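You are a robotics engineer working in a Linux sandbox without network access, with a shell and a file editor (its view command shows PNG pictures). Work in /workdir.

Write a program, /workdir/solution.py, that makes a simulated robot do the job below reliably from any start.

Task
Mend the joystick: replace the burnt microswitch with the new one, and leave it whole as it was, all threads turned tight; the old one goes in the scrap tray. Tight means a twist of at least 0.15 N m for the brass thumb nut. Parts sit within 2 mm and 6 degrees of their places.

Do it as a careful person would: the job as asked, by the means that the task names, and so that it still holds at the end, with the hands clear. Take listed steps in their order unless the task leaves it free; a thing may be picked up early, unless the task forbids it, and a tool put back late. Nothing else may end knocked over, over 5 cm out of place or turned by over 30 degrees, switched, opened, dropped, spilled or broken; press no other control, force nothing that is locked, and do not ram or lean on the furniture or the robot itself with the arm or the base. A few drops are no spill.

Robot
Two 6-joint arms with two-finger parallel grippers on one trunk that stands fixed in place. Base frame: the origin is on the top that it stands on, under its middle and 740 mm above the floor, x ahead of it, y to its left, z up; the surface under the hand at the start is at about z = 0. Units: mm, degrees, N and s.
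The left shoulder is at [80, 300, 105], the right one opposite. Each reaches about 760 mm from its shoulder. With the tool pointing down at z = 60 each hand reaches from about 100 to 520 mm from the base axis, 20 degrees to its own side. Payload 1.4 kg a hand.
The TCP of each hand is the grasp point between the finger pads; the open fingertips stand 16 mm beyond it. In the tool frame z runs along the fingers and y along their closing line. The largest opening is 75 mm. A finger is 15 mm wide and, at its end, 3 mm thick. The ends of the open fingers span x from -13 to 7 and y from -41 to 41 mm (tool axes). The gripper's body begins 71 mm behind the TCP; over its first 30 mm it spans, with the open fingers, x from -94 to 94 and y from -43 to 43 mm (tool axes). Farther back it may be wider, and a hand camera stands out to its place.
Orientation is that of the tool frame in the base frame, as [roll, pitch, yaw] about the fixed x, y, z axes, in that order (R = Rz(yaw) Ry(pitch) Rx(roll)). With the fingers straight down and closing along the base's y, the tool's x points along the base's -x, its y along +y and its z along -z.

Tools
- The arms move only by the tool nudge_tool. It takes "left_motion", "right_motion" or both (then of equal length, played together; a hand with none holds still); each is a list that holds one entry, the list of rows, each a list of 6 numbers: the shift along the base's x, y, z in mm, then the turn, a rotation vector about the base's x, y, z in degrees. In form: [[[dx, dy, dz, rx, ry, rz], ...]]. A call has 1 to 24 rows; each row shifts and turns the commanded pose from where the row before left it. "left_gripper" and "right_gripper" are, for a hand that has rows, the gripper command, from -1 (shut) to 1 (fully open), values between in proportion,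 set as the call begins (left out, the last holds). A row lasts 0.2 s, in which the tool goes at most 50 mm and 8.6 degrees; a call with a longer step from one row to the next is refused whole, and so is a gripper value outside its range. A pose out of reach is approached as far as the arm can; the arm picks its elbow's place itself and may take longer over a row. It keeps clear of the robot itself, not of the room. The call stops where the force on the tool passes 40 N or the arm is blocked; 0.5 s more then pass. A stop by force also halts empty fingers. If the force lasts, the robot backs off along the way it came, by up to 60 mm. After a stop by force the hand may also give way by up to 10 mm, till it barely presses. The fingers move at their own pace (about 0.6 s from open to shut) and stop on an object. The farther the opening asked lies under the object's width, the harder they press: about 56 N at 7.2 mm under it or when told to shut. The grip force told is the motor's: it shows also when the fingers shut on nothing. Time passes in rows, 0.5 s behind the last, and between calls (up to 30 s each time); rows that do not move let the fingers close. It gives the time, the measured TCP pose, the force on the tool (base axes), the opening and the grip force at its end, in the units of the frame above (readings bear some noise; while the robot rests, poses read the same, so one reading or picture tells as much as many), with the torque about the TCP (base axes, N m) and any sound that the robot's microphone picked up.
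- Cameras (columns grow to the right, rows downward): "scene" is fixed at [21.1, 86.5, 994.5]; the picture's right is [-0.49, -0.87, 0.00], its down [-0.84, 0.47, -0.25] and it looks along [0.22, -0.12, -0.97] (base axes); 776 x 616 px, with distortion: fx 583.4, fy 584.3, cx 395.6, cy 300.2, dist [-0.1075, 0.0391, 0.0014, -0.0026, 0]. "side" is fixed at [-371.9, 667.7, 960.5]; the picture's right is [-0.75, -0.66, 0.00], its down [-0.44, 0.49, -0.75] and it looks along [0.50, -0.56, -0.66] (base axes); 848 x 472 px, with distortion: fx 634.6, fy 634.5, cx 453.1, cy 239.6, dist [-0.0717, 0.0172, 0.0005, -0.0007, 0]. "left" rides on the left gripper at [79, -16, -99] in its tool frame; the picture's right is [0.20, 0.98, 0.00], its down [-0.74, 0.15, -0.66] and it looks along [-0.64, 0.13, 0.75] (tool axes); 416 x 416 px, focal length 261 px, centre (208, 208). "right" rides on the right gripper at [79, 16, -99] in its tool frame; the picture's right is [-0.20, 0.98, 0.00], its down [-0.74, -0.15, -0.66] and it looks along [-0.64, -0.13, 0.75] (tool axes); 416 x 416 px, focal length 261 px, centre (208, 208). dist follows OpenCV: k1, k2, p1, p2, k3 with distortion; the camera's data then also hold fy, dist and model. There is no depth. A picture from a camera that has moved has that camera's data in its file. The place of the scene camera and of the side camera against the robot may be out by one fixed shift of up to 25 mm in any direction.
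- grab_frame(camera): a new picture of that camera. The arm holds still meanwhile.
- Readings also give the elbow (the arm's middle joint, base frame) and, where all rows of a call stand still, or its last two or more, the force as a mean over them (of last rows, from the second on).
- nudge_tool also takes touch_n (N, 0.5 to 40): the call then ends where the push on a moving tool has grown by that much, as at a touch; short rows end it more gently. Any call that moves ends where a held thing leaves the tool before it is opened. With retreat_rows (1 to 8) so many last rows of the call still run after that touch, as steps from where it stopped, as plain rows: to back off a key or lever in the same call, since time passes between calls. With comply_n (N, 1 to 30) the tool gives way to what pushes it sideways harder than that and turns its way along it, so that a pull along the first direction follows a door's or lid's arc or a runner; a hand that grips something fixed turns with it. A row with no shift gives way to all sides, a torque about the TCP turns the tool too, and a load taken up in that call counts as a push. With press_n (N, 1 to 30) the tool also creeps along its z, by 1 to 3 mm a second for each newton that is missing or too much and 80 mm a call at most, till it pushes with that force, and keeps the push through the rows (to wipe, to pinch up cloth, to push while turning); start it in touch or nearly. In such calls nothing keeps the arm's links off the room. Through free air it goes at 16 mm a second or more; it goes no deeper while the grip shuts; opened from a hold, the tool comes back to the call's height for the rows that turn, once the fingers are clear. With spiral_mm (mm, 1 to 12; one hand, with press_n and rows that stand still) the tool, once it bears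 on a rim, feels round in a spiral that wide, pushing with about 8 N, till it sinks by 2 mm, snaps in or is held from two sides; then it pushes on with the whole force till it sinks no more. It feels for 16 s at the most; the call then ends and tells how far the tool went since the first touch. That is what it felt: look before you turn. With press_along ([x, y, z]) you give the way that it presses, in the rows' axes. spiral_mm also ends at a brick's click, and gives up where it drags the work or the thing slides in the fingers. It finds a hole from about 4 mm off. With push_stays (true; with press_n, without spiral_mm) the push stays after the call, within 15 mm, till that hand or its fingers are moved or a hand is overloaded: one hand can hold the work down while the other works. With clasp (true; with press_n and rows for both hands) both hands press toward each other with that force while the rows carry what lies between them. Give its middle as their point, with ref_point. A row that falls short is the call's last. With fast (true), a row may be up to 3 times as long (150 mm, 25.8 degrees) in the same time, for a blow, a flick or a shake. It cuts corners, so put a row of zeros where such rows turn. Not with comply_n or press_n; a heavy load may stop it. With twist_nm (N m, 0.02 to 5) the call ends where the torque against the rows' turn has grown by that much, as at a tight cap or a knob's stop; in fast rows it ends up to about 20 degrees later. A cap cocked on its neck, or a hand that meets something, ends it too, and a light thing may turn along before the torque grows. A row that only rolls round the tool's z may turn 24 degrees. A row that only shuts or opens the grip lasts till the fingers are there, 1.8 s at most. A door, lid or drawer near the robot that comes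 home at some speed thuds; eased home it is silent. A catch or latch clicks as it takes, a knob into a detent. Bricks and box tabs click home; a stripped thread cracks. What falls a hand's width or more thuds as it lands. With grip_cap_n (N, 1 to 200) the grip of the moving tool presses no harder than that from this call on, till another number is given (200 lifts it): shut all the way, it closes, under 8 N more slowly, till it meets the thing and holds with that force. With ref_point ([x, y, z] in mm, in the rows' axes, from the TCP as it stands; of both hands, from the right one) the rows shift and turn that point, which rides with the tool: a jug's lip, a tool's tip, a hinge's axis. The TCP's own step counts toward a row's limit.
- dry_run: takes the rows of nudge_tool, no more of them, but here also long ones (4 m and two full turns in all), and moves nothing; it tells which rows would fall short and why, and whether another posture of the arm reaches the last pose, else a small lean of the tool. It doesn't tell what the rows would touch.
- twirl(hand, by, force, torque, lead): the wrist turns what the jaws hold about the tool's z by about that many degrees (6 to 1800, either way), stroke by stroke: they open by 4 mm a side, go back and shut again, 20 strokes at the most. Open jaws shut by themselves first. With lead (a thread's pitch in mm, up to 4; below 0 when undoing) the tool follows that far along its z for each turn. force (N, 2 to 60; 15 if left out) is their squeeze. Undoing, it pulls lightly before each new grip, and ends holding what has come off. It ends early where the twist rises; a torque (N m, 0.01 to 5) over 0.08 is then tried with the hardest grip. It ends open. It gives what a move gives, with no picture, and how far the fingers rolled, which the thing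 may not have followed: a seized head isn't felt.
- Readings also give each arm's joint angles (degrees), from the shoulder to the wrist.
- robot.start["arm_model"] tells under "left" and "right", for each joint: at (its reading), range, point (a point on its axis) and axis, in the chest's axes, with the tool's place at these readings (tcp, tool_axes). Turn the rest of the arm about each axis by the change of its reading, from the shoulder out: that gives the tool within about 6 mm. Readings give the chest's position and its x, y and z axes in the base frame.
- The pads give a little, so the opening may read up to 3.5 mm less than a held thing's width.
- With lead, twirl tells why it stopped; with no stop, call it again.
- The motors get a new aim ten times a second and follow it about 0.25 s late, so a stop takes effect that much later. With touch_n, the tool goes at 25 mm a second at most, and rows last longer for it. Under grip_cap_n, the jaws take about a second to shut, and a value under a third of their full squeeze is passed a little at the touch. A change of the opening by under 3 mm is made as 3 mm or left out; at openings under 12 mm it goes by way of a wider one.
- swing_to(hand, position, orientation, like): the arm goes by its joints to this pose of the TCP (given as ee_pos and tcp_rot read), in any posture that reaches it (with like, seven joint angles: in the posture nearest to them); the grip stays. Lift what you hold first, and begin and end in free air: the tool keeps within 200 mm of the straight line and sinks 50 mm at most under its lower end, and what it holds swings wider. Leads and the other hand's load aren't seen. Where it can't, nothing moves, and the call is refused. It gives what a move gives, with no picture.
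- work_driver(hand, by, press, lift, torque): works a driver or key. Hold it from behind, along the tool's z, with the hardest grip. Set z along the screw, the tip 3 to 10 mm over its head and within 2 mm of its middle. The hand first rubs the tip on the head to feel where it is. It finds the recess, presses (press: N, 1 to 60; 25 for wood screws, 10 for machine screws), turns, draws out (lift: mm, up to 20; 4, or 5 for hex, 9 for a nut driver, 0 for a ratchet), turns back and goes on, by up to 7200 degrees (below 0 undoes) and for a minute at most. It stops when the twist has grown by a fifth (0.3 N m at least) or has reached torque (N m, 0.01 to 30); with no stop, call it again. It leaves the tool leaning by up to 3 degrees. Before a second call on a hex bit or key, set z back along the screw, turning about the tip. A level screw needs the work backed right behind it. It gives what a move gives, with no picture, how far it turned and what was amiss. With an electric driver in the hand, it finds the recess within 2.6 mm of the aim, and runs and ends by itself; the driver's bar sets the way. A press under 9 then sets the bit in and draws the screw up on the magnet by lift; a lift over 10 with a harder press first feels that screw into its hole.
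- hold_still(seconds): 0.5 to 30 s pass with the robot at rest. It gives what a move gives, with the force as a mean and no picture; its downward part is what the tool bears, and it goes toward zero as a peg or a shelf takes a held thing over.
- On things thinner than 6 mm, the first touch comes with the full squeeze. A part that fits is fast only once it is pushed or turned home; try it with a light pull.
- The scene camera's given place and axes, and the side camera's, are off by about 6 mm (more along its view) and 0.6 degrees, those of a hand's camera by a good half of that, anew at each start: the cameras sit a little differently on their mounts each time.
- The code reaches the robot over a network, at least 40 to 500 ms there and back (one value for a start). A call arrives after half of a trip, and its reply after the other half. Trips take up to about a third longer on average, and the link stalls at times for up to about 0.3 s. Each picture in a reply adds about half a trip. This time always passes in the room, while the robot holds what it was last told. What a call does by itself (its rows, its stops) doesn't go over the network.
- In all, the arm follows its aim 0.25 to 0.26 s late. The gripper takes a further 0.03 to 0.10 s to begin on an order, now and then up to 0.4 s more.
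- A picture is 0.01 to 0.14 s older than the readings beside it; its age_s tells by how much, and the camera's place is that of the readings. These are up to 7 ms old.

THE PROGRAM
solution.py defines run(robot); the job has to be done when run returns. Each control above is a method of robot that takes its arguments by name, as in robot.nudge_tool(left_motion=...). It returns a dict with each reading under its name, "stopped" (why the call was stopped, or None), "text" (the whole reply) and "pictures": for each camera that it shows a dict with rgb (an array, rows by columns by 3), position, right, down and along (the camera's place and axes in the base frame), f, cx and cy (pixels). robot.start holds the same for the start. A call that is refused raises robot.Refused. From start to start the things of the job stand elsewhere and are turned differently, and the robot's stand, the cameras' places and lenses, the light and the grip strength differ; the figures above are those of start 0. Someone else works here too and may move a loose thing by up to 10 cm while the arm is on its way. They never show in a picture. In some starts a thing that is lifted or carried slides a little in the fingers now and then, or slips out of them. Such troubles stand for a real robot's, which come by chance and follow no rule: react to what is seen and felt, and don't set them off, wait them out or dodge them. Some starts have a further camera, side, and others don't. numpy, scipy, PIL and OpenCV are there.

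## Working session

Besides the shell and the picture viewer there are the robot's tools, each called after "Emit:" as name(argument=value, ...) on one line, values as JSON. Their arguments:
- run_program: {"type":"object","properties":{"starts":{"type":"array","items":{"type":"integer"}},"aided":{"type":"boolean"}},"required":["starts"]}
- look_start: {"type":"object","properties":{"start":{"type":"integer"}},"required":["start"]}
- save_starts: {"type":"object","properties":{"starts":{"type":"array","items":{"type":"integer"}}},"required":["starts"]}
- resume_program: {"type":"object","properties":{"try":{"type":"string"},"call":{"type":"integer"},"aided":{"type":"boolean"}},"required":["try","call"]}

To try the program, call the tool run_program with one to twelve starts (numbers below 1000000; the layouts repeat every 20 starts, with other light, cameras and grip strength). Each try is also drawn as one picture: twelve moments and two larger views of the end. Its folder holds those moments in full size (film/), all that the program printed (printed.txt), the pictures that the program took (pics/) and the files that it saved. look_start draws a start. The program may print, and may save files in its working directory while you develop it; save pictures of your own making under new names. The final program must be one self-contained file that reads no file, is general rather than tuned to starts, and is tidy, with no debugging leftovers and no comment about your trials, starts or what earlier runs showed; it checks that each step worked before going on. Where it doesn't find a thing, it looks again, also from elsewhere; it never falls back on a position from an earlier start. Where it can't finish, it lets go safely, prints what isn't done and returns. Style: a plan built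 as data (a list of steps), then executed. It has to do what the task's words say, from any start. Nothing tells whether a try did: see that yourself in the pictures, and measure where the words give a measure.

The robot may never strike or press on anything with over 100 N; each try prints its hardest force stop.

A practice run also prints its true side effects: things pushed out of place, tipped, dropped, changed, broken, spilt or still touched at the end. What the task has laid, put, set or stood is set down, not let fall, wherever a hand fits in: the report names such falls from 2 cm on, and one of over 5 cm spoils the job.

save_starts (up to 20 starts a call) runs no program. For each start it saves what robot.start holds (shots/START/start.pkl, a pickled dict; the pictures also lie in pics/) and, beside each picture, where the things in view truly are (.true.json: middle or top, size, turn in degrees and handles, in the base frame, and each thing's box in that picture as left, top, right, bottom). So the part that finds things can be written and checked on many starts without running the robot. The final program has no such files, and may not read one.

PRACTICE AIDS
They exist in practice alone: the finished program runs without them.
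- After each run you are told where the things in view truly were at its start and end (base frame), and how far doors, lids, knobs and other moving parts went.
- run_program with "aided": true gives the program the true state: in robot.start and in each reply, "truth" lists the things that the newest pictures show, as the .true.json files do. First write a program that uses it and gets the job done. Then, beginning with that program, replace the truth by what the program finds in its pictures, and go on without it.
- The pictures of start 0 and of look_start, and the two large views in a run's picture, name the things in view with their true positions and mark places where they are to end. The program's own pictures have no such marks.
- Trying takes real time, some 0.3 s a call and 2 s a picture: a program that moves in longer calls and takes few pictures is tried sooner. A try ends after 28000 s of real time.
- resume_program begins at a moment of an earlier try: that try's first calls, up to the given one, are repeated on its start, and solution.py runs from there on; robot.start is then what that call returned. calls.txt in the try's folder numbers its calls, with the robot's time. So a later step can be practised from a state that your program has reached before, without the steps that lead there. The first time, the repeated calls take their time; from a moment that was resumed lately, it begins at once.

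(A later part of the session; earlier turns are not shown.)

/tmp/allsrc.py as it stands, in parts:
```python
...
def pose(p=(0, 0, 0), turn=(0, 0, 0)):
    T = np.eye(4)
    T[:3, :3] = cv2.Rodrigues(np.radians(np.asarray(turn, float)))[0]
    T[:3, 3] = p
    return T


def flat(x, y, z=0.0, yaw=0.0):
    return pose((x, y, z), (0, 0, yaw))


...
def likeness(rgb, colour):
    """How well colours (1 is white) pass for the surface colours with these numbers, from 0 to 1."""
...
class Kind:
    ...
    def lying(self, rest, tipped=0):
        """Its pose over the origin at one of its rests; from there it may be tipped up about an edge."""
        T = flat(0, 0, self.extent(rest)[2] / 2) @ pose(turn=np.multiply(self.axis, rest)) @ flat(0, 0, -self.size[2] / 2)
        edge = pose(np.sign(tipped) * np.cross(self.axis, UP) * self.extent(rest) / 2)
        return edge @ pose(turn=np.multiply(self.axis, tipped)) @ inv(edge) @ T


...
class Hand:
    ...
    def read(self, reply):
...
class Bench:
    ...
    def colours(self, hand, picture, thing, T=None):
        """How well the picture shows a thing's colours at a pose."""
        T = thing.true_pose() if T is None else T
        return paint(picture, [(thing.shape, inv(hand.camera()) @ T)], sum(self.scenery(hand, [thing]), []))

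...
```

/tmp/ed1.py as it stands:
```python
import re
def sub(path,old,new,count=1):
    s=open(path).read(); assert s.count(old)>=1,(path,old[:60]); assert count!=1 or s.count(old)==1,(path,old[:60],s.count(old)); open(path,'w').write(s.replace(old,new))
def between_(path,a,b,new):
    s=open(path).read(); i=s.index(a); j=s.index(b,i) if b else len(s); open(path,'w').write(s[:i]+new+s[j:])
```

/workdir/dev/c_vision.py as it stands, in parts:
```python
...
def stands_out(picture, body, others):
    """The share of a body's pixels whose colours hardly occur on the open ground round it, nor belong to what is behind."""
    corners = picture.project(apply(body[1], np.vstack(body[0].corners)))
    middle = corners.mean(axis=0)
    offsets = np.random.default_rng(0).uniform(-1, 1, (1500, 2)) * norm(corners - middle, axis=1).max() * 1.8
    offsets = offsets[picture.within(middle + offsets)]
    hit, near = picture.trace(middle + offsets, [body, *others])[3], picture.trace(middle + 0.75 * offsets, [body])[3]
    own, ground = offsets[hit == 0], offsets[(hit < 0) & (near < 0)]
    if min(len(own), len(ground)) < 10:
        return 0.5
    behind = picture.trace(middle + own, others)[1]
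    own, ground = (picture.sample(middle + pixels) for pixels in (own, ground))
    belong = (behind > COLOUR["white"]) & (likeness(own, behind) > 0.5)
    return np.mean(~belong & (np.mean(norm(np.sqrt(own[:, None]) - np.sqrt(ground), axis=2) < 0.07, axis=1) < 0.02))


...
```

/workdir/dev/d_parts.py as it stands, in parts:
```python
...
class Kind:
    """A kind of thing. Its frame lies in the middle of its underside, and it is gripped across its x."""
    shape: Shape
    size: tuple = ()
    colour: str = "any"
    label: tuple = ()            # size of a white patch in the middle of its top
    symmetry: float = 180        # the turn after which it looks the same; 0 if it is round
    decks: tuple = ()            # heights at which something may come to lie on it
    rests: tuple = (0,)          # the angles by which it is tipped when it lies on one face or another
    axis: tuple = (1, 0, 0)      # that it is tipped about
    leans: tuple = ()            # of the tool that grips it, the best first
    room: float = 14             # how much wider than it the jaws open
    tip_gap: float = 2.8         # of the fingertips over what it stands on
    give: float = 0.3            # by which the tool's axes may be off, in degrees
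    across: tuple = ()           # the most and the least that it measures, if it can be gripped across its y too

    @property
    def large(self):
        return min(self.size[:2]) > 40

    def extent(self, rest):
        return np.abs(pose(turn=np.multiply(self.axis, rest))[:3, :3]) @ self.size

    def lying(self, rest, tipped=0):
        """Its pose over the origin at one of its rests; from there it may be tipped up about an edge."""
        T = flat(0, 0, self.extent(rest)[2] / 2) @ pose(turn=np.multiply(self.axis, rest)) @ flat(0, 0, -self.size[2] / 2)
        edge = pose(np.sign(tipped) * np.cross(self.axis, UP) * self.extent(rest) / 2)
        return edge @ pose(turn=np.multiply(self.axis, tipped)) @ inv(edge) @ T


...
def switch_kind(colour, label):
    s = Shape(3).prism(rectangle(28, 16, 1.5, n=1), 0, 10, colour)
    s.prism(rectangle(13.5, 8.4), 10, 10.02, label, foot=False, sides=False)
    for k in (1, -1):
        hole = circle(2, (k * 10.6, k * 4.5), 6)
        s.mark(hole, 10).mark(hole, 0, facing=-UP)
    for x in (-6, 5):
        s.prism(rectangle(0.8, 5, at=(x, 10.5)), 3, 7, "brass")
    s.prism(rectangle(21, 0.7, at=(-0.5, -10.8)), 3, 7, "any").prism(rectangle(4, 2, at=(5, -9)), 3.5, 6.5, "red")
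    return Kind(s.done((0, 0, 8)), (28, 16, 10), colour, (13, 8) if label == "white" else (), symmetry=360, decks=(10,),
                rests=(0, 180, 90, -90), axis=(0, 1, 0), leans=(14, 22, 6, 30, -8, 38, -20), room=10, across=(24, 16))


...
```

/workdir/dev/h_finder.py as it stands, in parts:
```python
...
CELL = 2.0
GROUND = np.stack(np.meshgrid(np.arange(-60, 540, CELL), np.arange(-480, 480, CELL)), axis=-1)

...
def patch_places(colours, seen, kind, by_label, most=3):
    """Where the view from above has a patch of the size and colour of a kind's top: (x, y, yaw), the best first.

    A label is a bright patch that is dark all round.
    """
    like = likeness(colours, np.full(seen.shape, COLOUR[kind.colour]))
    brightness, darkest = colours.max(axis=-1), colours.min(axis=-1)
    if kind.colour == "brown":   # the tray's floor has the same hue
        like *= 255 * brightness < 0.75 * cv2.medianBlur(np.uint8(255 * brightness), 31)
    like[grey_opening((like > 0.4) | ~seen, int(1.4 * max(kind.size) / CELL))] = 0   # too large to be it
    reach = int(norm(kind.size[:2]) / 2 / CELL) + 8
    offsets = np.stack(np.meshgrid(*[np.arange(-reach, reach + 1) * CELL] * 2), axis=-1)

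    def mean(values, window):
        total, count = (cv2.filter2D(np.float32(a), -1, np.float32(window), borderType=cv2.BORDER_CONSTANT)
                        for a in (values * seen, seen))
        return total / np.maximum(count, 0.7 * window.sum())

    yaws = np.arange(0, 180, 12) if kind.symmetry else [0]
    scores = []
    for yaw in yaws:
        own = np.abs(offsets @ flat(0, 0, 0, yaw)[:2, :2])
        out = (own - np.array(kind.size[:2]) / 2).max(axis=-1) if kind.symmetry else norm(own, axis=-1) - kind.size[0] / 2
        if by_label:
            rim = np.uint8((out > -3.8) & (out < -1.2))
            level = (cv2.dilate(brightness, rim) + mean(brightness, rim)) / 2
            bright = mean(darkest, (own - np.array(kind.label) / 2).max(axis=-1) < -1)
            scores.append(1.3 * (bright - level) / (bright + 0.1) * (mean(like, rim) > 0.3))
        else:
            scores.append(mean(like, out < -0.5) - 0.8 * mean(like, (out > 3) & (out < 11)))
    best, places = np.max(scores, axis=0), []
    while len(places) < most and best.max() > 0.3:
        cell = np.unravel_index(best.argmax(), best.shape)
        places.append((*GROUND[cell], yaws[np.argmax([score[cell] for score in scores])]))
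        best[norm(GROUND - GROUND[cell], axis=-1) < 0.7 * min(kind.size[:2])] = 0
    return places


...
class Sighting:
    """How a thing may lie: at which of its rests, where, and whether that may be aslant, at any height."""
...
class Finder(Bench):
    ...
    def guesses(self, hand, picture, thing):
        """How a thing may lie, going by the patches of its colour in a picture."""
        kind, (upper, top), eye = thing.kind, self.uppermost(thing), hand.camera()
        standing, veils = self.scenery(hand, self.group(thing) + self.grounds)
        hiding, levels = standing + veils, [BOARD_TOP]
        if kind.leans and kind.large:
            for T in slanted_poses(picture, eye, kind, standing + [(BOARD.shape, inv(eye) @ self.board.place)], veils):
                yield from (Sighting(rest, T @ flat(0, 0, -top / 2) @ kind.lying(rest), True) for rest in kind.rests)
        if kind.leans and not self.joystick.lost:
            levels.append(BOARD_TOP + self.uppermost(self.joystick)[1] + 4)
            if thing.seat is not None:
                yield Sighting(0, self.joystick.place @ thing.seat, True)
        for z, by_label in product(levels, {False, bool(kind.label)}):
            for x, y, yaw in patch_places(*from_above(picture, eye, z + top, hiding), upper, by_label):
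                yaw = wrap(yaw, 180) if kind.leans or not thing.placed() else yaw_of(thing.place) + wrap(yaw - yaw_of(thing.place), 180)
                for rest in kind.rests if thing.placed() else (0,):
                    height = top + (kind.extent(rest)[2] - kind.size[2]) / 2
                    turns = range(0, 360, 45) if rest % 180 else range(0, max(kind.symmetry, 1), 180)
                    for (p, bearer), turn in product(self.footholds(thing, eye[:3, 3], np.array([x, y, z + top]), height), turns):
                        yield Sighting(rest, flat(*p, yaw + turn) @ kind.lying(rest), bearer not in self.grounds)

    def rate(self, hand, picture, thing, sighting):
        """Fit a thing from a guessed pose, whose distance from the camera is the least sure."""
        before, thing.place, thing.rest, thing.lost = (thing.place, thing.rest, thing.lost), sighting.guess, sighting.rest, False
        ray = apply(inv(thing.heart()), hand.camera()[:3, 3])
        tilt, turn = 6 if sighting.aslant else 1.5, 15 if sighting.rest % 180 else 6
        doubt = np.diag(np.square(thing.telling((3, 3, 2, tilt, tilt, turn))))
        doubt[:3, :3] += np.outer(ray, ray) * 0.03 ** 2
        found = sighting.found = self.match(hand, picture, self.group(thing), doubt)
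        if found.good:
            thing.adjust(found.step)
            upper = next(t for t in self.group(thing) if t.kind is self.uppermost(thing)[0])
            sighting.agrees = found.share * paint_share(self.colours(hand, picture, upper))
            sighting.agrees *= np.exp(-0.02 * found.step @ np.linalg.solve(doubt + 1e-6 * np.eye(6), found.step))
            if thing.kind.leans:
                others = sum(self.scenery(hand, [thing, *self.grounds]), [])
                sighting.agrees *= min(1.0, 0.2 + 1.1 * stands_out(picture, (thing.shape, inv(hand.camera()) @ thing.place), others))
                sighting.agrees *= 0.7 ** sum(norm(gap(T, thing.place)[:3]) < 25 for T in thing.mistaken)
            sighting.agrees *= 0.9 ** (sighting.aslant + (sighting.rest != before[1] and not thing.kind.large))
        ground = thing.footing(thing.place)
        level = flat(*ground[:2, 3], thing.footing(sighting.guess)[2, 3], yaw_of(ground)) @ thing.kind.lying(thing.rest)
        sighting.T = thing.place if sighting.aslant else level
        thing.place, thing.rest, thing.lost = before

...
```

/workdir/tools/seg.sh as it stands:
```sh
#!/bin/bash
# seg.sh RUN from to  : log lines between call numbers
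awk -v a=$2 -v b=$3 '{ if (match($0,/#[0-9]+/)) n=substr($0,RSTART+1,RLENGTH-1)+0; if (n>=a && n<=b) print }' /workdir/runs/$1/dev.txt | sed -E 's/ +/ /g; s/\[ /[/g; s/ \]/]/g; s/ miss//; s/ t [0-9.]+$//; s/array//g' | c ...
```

View /workdir/out/m.png

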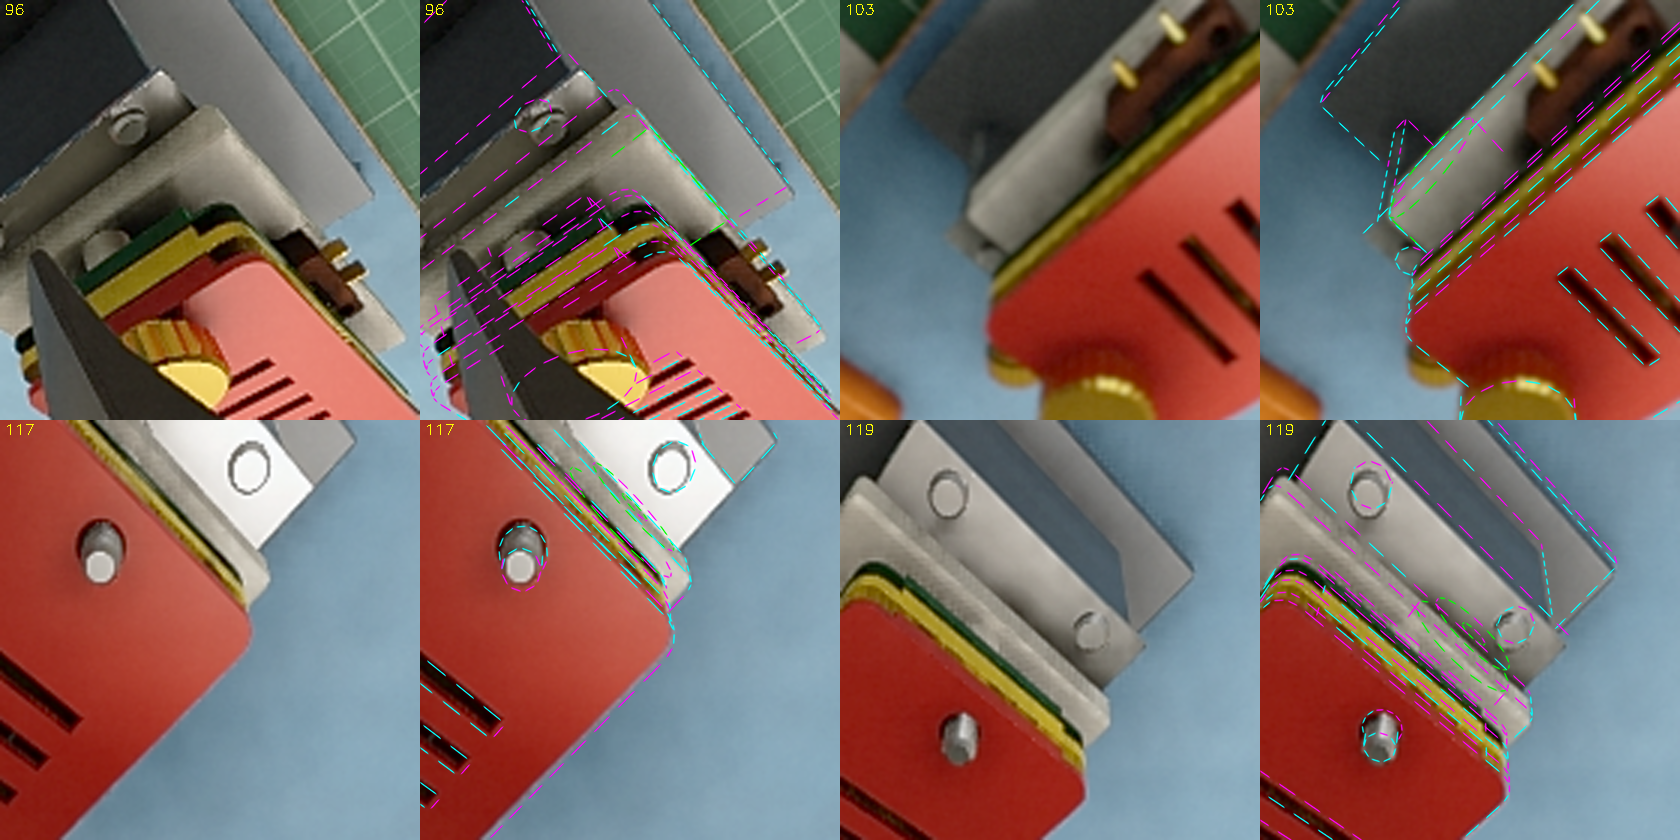

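```bash
cd /workdir && export OMP_NUM_THREADS=1; cp -r dev dev_v7; sed -i 's/belong = (behind > COLOUR\["white"\])/belong = (behind >= COLOUR["white"])/' dev/c_vision.py; (timeout 300 python tools/fnd.py 021_start304 nut 96 101 103 110; timeout 300 python tools/fnd.py 021_start203 nut 117 119) 2>&1 | cut -c1-330 & (timeout 300 python tools/fnd.py 021_start202 burnt 2>&1 | cut -c1-330) ; wait
```

```text
96 close_look left nut 1.9s [([283, -24, 22], 45, 90), ([248, 45, 128], -90, 0)] | 0.66[289, -26, 22] r90 y-134 n10 0.25[227, 43, 102] r90A93 y-90 n14
101 find left nut 1.4s [([283, -24, 22], 45, 90), ([248, 45, 128], -90, 0)] | 0.26[214, 127, 99] r90A86 y86 n10 0.23[227, 56, 101] r90A91 y-95 n8 0.21[213, 106, 100] r90A87 y87 n9
103 close_look left nut 1.1s [([283, -24, 22], 45, 90), ([248, 45, 128], -90, 0)] | 0.27[221, 89, 100] r90A95 y-178 n6 0.22[225, 65, 100] r90A88 y-46 n6 0.21[212, 54, 101] r90A90 y123 n4
110 close_look left nut 0.7s [([283, -24, 22], 45, 90), ([248, 45, 128], -90, 0)] |
117 ocate/find right nut 4.5s [([263, 111, 17], 45, 0), ([414, -98, 12], 177, 90)] | 0.27[211, 32, 102] r90A95 y-179 n9
119 close_look right nut 2.1s [([263, 111, 17], 45, 0), ([414, -98, 12], 177, 90)] | 0.41[202, 43, 98] r-90A86 y-48 n9 0.26[180, 53, 101] r-90A88 y130 n8
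202 ocate/find burnt switch 4.7s [([248, -102, 19], 76, 0)] | 0.36[267, -98, 28] r-90 y-85 n12 0.35[281, -85, 14] r0 y-84 n7 0.25[236, -78, 14] r0 y-4 n10
204 close_look burnt switch 4.8s [([248, -102, 19], 76, 0)] |
206 close_look burnt switch 5.4s [([248, -102, 19], 76, 0)] | 0.35[272, -90, 28] r-90 y2 n23 0.38[222, -88, 24] r180 y-177 n16 0.35[258, -81, 24] r180 y-174 n16
208 close_look burnt switch 4.7s [([248, -102, 19], 76, 0)] | 0.35[272, -97, 24] r180 y86 n18 0.25[256, -91, 24] r-90 y-87 n22
211 ocate/find burnt switch 4.2s [([248, -102, 19], 76, 0)] | 0.47[249, -102, 14] r0 y77 n25 0.41[243, -95, 28] r90 y-109 n13 0.28[275, -102, 24] r180 y-86 n6
214 close_look burnt switch 4.8s [([248, -102, 19], 76, 0)] |
216 close_look burnt switch 5.4s [([248, -102, 19], 76, 0)] | 0.40[273, -95, 28] r-90 y-3 n24
218 close_look burnt switch 4.9s [([248, -102, 19], 76, 0)] | 0.32[257, -91, 24] r-90 y-87 n22
220 close_look burnt switch 4.7s [([248, -102, 19], 76, 0)] |
222 close_look burnt switch 5.4s [([248, -102, 19], 76, 0)] | 0.28[269, -94, 28] r-90 y-36 n17 0.22[260, -80, 24] r180 y-1 n25
224 close_look burnt switch 5.3s [([248, -102, 19], 76, 0)] | 0.32[265, -84, 28] r90 y-89 n16 0.33[275, -97, 20] r180 y82 n11
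226 ocate/find burnt switch 4.8s [([248, -102, 19], 76, 0)] | 0.56[254, -99, 14] r0 y78 n21 0.43[240, -92, 24] r-90 y167 n14 0.43[268, -90, 28] r90 y-86 n11
228 close_look burnt switch 5.6s [([248, -102, 19], 76, 0)] |
230 close_look burnt switch 5.9s [([248, -102, 19], 76, 0)] | 0.39[264, -90, 28] r90 y0 n22
232 close_look burnt switch 6.1s [([248, -102, 19], 76, 0)] | 0.64[249, -101, 10] r0 y76 n73 0.33[241, -92, 28] r-90 y162 n27 0.27[273, -97, 20] r180 y88 n12
```

```bash
cd /workdir && export OMP_NUM_THREADS=1; python tools/shots.py 021_start202 4 1 "(0,0,416,416)" 202 204 206 208 211 214 228 232; bash tools/seg.sh 021_start202 190 206 200
```

```text
 come_down #190 [-0.27 0.34 0.93 -0.21 0.03 0.1] F [0.2 -0.3 0.7] w 38.5 0.2
 fit #191 sight joystick 0.64 202 [-0.32 -0.27 -0.27 0.12 -0.03 0.02]
 come_down #192 [0.84 0.33 -0.02 0.08 -0.09 0.06] F [-0.9 0.6 0.] w 38.5 0.0
 jaws #193 24.5 27.5 30.3 [-0.7 -0.2 1.9]
 pick #194 [0.49 -0.38 -0.74 -0.27 -0.01 0.09] F [-0.3 -0.4 -0.3] w 27.4 30.0
 fit #195 watch_held burnt switch 0.49 25 [0.08 -0.44 0.19 0.02 -0.02 -0.04]
 fit #195 watch_held burnt switch 0.48 25 [0. 0.08 0.69 0.33 -0.01 0.]
DROP ('burnt switch', 0) #196 [236.2, -122.6, 166.8]
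 #197 nudge_tool {'left_gripper': 0.15333333333333332} None ['heard: thud'] 479.6
Trouble: the burnt switch slipped out of the fingers.
== scrap burnt switch #199
 go #200 left [210. 430. 190.] -40 [-2.63 -1.57 0.06 2.82 -2.15 0.59]
 go #201 right [155. -208. 170.] 44 [-0.71 -1.01 -0.55 -0.03 0.13 -0.56]
 spot #202 find right burnt switch [('0.36', 267, -98, 28, -86, '0.54', -90, ''), ('0.35', 281, -85, 14, -85, '0.59', 0, ''), ('0.25', 236, -78, 14, -5, '0.49', 0, '')]
== close_look burnt switch #202
 go #203 right [282. -74. 76.] 46 [-0.52 1.51 -0.4 0.33 -0.03 0.21]
 spot #204 close_look right burnt switch []
 go #205 right [257. -70. 76.] -244 [-1.1 -1.73 -2.26 -0.7 0.15 -0.25]
 spot #206 close_look right burnt switch [('0.35', 272, -90, 28, 2, '0.51', -90, ''), ('0.38', 222, -88, 24, -177, '0.43', 180, ''), ('0.35', 258, -81, 24, -175, '0.45', 180, '')]
```

View /workdir/out/m.png

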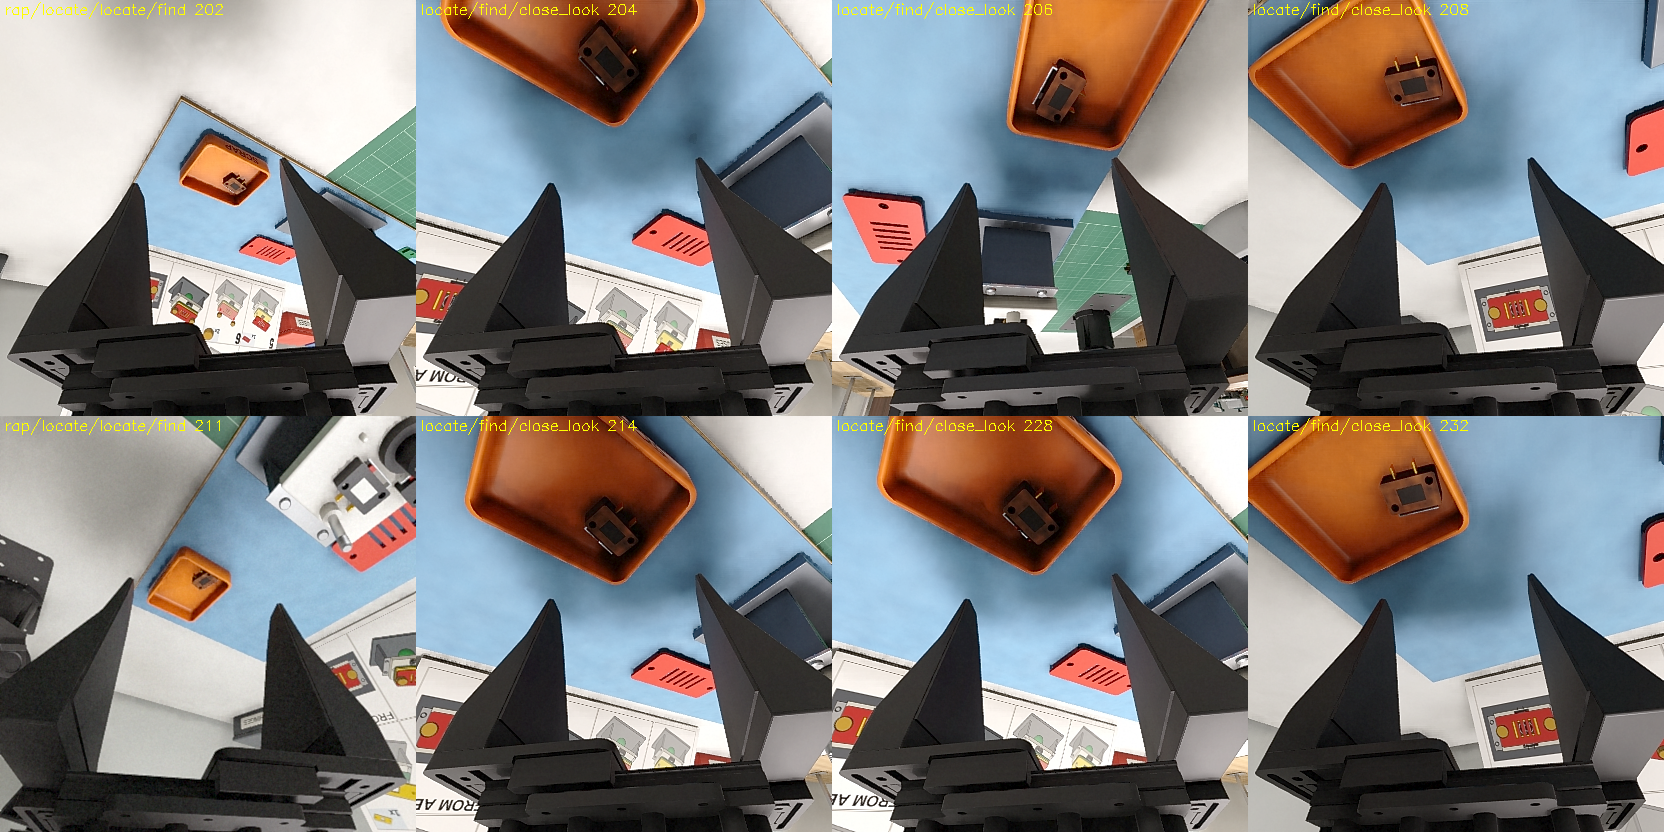

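```bash
cd /workdir && export OMP_NUM_THREADS=1; cat > /tmp/ed2.py <<'E'
exec(open('/tmp/ed1.py').read().split('\n\n')[0] if False else '\n'.join(open('/tmp/ed1.py').read().split('\n')[:5]))
p='dev/h_finder.py'
sub(p,'''    A label is a bright patch that is dark all round.
    """
    like = likeness(colours, np.full(seen.shape, COLOUR[kind.colour]))
    brightness, darkest = colours.max(axis=-1), colours.min(axis=-1)
    if kind.colour == "brown":   # the tray's floor has the same hue
        like *= 255 * brightness < 0.75 * cv2.medianBlur(np.uint8(255 * brightness), 31)
    like[grey_opening((like > 0.4) | ~seen, int(1.4 * max(kind.size) / CELL))] = 0   # too large to be it
''','''    A label is a bright patch that is dark all round, or a black one in brown.
    """
    like, black = (likeness(colours, np.full(seen.shape, COLOUR[name])) for name in (kind.colour, "black"))
    brightness, darkest, brown = colours.max(axis=-1), colours.min(axis=-1), kind.colour == "brown"
    if brown and not by_label:   # the tray's floor has the same hue
        like *= 255 * brightness < 0.75 * cv2.medianBlur(np.uint8(255 * brightness), 31)
    if not (brown and by_label):
        like[grey_opening((like > 0.4) | ~seen, int(1.4 * max(kind.size) / CELL))] = 0   # too large to be it
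''')
sub(p,'''        if by_label:
            rim = np.uint8((out > -3.8) & (out < -1.2))
            level = (cv2.dilate(brightness, rim) + mean(brightness, rim)) / 2
            bright = mean(darkest, (own - np.array(kind.label) / 2).max(axis=-1) < -1)
            scores.append(1.3 * (bright - level) / (bright + 0.1) * (mean(like, rim) > 0.3))
        else:
            scores.append(mean(like, out < -0.5) - 0.8 * mean(like, (out > 3) & (out < 11)))
''','''        if not by_label:
            scores.append(mean(like, out < -0.5) - 0.8 * mean(like, (out > 3) & (out < 11)))
            continue
        rim, label = np.uint8((out > -3.8) & (out < -1.2)), (own - np.array(kind.label) / 2).max(axis=-1) < -1
        level, bright = (cv2.dilate(brightness, rim) + mean(brightness, rim)) / 2, mean(darkest, label)
        contrast = mean(black, label) - mean(black, rim) if brown else 1.3 * (bright - level) / (bright + 0.1)
        scores.append(contrast * (mean(like, rim) > 0.3))
''')
sub('dev/d_parts.py','''colour, (13, 8) if label == "white" else (), symmetry=360''','''colour, (13, 8), symmetry=360''')
sub('dev/d_parts.py','''# size of a white patch in the middle of its top''','''# size of a patch in the middle of its top''')
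E
python /tmp/ed2.py; (timeout 300 python tools/fnd.py 021_start202 burnt 202 204 206 208 211 214 216 218 228 232 2>&1 | cut -c1-330) & (python tools/shots.py 021_start200 4 1 "(0,0,416,416)" 283 285 287 289 292 294 ; bash tools/seg.sh 021_start200 268 290 230); wait
```

```text
 fit #268 sight new switch 0.84 58 [0.23 0.62 0.68 0.13 0.04 -0.05]
 come_down #269 [-0.79 -0.13 -3.07 0.01 0.3 0.23] F [-0.3 0. 0.9] w 38.1 0.0
 come_down #270 [-0.35 0.64 -1.11 0.1 -0.06 0.2] F [-0.2 0.2 0.9] w 38.1 0.1
 fit #271 sight new switch 0.81 55 [0.6 0.13 0.57 0. 0.08 0.22]
 come_down #272 [-0.49 1.08 0.12 0.31 -0.09 0.16] F [0. -0.4 1.1] w 38.1 0.0
 fit #273 sight new switch 0.80 54 [-0.05 0.22 -0.05 -0.01 0.02 0.06]
 jaws #274 24.5 27.6 21.9 [-0.4 -0.2 2.7]
 pick #275 [-1.4 1.89 -6.51 0.41 0.49 -0.06] F [-0.8 0. -0.4] w 27.6 22.3
 fit #276 watch_held new switch 0.82 41 [-0.01 -0.35 0.12 0. -0.3 -0.78]
 fit #276 watch_held new switch 0.83 42 [-0.04 -0.29 0.18 -0.05 -0.51 -1.08]
DROP ('new switch', 0) #277 [214.8, -8.5, 156.1]
Trouble: the new switch slipped out of the fingers.
== mount new switch #280
 go #281 left [210. 430. 190.] -40 [4.14 1.46 -4.04 3.06 -2.55 1.45]
 go #282 right [161. -121. 170.] 61 [1.99 1.96 4.89 1.23 -0.2 0.18]
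 spot #283 find right new switch [('0.44', 219, -17, 99, 122, '0.68', 90, 'A87'), ('0.36', 229, -2, 89, 84, '0.52', 0, 'A2')]
== close_look new switch #283
 go #284 right [231. 10. 148.] 61 [-3.19 -0.15 -4.21 -0.5 0.41 0.05]
 spot #285 close_look right new switch [('0.33', 223, -6, 92, 85, '0.52', 0, 'A4'), ('0.32', 214, -4, 105, 56, '0.53', 90, 'A89')]
 go #286 right [216. 4. 173.] -229 [3.71 -2.14 -3.21 -0.7 -0.13 -0.35]
 spot #287 close_look right new switch []
 go #288 right [210. -430. 190.] 40 [-2.11 1.45 0.39 -3.6 -2.42 -0.5]
 go #289 left [165. 96. 170.] -63 [-0.26 -0.79 0.14 -0.07 -0.11 -0.14]
 spot #290 find left new switch [('0.34', 223, 7, 101, -169, '0.66', 90, 'A89'), ('0.33', 231, -7, 90, 94, '0.56', 0, 'A1')]
202 ocate/find burnt switch 9.4s [([248, -102, 19], 76, 0)] | 0.52[256, -98, 14] r0 y-100 n23 0.48[245, -102, 28] r90 y-12 n12 0.36[267, -98, 28] r-90 y-85 n12
204 close_look burnt switch 12.8s [([248, -102, 19], 76, 0)] | 0.48[250, -100, 14] r0 y75 n66
206 close_look burnt switch 13.6s [([248, -102, 19], 76, 0)] | 0.47[250, -99, 14] r0 y75 n61 0.35[272, -90, 28] r-90 y2 n23 0.38[222, -88, 24] r180 y-177 n16
208 close_look burnt switch 12.2s [([248, -102, 19], 76, 0)] | 0.70[250, -101, 14] r0 y75 n70 0.34[242, -95, 28] r-90 y165 n25 0.35[272, -97, 24] r180 y86 n18
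211 ocate/find burnt switch 10.9s [([248, -102, 19], 76, 0)] | 0.48[250, -103, 14] r0 y77 n25 0.41[238, -94, 28] r90 y-42 n14 0.30[215, -153, 14] r-90 y2 n7
214 close_look burnt switch 12.2s [([248, -102, 19], 76, 0)] | 0.41[249, -100, 14] r0 y75 n51
216 close_look burnt switch 14.5s [([248, -102, 19], 76, 0)] | 0.44[249, -98, 14] r0 y75 n57 0.40[273, -95, 28] r-90 y-3 n24 0.31[256, -102, 28] r-90 y9 n21
218 close_look burnt switch 13.0s [([248, -102, 19], 76, 0)] | 0.71[250, -101, 14] r0 y76 n70 0.35[241, -95, 28] r-90 y163 n30 0.33[260, -81, 24] r90 y-74 n21
228 close_look burnt switch 12.7s [([248, -102, 19], 76, 0)] | 0.44[250, -100, 14] r0 y75 n55
232 close_look burnt switch 13.3s [([248, -102, 19], 76, 0)] | 0.69[249, -101, 14] r0 y76 n73 0.33[241, -92, 28] r-90 y162 n27 0.27[273, -97, 20] r180 y88 n12
```

View /workdir/out/m.png

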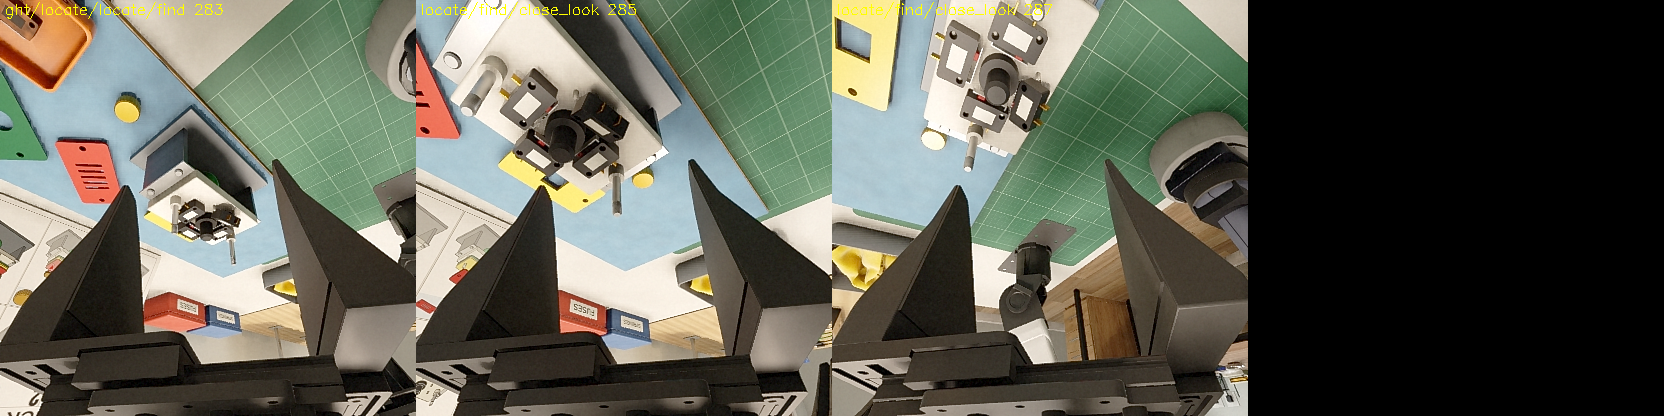

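```bash
cd /workdir && export OMP_NUM_THREADS=1; head -5 /tmp/ed1.py > /tmp/ed.py; cat > /tmp/ed2.py <<'E'
exec(open('/tmp/ed.py').read())
p='dev/h_finder.py'
sub(p,'''                        yield Sighting(rest, flat(*p, yaw + turn) @ kind.lying(rest), bearer not in self.grounds)
''','''                        aslant = bearer not in self.grounds
                        for slant in SLANTS if aslant and not (kind.large or rest % 180) else SLANTS[:1]:
                            yield Sighting(rest, flat(*p, yaw + turn) @ slant @ kind.lying(rest), aslant)
''')
sub(p,'''GROUND = np.stack''','''SLANTS = [np.eye(4), *(pose((0, 0, 5), turn) for turn in ((28, 0, 0), (-28, 0, 0), (0, 24, 0), (0, -24, 0)))]
GROUND = np.stack''')
sub(p,'''        tilt, turn = 6 if sighting.aslant else 1.5, 15 if sighting.rest % 180 else 6
''','''        tilt, turn = (6 if thing.kind.large else 8) if sighting.aslant else 1.5, 15 if sighting.rest % 180 else 6
''')
E
python /tmp/ed2.py; (timeout 500 python tools/fnd.py 021_start200 "new switch" 283 285 287 290 292 294 296 2>&1 | cut -c1-330) & (timeout 500 python tools/fnd.py 021_start200 "new switch" $(seq 298 312) 2>&1 | cut -c1-330); wait
```

```text
283 ocate/find new switch 6.1s [] | 0.40[216, -15, 101] r-90A91 y-10 n20 0.38[227, -3, 90] r0A9 y85 n14
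285 close_look new switch 11.5s [] | 0.37[221, -6, 93] r0A35 y96 n39 0.22[222, -17, 105] r-90A96 y73 n23
287 close_look new switch 7.0s [] | 0.20[225, -6, 93] r0A9 y86 n41
290 ocate/find new switch 6.0s [] | 0.59[221, -4, 94] r0A37 y96 n21 0.26[223, 7, 105] r180A155 y-83 n14
296 ocate/find new switch 5.7s [] | 0.38[219, -9, 101] r180A155 y92 n22
299 ocate/find new switch 7.5s [] | 0.38[222, -3, 88] r0A8 y127 n17 0.33[229, -21, 101] r-90A91 y2 n14 0.33[243, -29, 108] r90A80 y-169 n11
301 close_look new switch 12.2s [] | 0.51[221, -6, 93] r0A35 y97 n42 0.21[235, -10, 106] r90A99 y-19 n29
303 close_look new switch 8.0s [] | 0.52[221, -6, 94] r0A35 y98 n60 0.31[230, -13, 106] r90A94 y-104 n36 0.22[182, 25, 24] r-90 y-145 n11
305 close_look new switch 2.6s [] |
307 close_look new switch 7.7s [] | 0.50[220, -7, 95] r0A36 y96 n42
309 close_look new switch 5.1s [] | 0.24[224, -6, 93] r0A17 y92 n44 0.21[183, 25, 24] r-90 y-150 n11
312 close_look new switch 5.8s [] |
```

```bash
cd /workdir && export OMP_NUM_THREADS=1; cat tools/cover.py | cut -c1-220; (timeout 400 python tools/cover.py 0 1 10 2>&1 | tail -15 | cut -c1-200) & (timeout 400 python tools/fnd.py 021_start203 nut $(seq 120 175) 2>&1 | cut -c1-250); wait
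```

```text
# offline: can the planner take parts from random places on to their seats? usage: cover.py layout seed count [names]
import sys,os; sys.path.insert(0,'/workdir/tools'); _d='/tmp/mock/c%d'%os.getpid(); os.makedirs(_d,exist_ok=True); os.chdir(_d)
exec(open('/workdir/tools/xp.py').read()); say=builtins.print
from mock import Mock
n=int(sys.argv[1]); rng=np.random.default_rng(int(sys.argv[2])); L=Log(Mock(n)); b=Mender(L); place_from_truth(b,n); new=b.named('new switch')
if new.lost: new.hand_to(None,b.joystick.place@flat(-50,160,0,77))
Bench.match=lambda s,h,p,g,d: Fit(np.eye(4),.9,50,np.zeros(6),np.zeros((6,6)),np.zeros(6))
Hand.look=lambda s:None
def _find(s,t): t.lost=False
Finder.find=_find
for h in b.hands: h.lag[:]=0; h.learn_lag=lambda *a:None
Mender.seated=lambda *a:True
def sink(s,h,T,short): h.line(T,2.5,free=False); return short>2
Carrier.sink=sink; Mender.work_down=lambda s,h,tool,e: h.line(tool(0),free=False) or True
P=b.beyond.place; b.beyond.place=None
for h in b.hands: b.rest(h)
b.beyond.place=P; ST={}
def snap(k): ST[k]=(state(b),copy.deepcopy((L.r.r,L.r.q,L.r.T)))
for k in ('left nut','right nut'): b.unscrew(b.named(k))
for k in ('dust guard','gate plate','link board'): b.park(b.named(k))
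for k,seat in enumerate(SWITCH_SEATS): b.add(*(("burnt switch", BURNT_SWITCH) if k==1 else ("sound switch", SWITCH)),seat,b.joystick)
new.seat=SWITCH_SEATS[1]; snap('burnt switch'); b.scrap(b.named('burnt switch'))
for k in ('new switch','link board','gate plate','dust guard'): snap(k); b.mount(b.named(k))
snap('left nut'); b.comes_off=lambda *a:False
names=[k for k in ST if len(sys.argv)<5 or k[:3] in sys.argv[4:]]; bad=0; N=int(sys.argv[3]); J=b.joystick.place
for i in range(N):
    k=names[i%len(names)]; restore(b,ST[k][0]); L.r.r,L.r.q,L.r.T=copy.deepcopy(ST[k][1]); L.log.clear(); t=b.named(k); b.shunned=[]
    MOVED=os.environ.get('MOVED'); t.rest=rng.choice(t.kind.rests) if rng.random()<.5 and not MOVED else 0
    c=J[:2,3] if (rng.random()<.5 and not MOVED) or t.bearer else t.place[:2,3]
    while True:
        T=flat(*(c+(flat(0,0,0,rng.uniform(0,360))[:2,0]*rng.uniform(40,100) if MOVED else rng.normal(size=2)*(60,80))),10,yaw_of(t.true_pose())+rng.uniform(-180,180)*(.1 if MOVED else 1)); pts=apply(T@t.kind.lying(t.res
        if ob.max()<0 and not MOVED: T[2,3]=0
        elif b.on_board(T[:3,3])<8: continue
        if all(o.shape.distance(apply(inv(o.true_pose()),pts))>1 for o in b.things if o is not t and o is not b.board and o.placed()): break
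    t.hand_to(None,T@t.kind.lying(t.rest)); r0=t.rest; t0=time.time(); c0=L.r.r['time_s']
    try:
        b.scrap(t) if k[0]=='b' else b.start_nut(t,*b.nut_hand(t)) if 'nut' in k else b.mount(t); res=None
    except Trouble as e: res=str(e)[:40]+' in '+'/'.join(f.name for f in traceback.extract_tb(e.__traceback__)[1:4] if f.name!='g'); bad+=1
    if res or time.time()-t0>60: say([(o.name[:4],round(d)) for o in b.things if o is not t and o is not b.board and o.placed() and (d:=o.shape.distance(apply(inv(o.true_pose()),pts)))<20],n,k,'rel',(T[:2,3]-J[:2,3]).rou
say(n,'bad',bad,'of',N)
[] 0 new switch rel [-99.  20.] z 0.0 yaw 52 rest 90 -> 90 no hand can take the new switch to its p in mount/set_right cpu 9 t 0
[] 0 left nut rel [-84. -18.] z 0.0 yaw 26 rest 90 -> 90 no hand can take the left nut to its pla in start_nut/set_right cpu 7 t 0
[] 0 link board rel [136. 195.] z 10.0 yaw 54 rest 180 -> 180 no hand can take the link board to its p in mount/set_right cpu 22 t 0
0 bad 3 of 10
```

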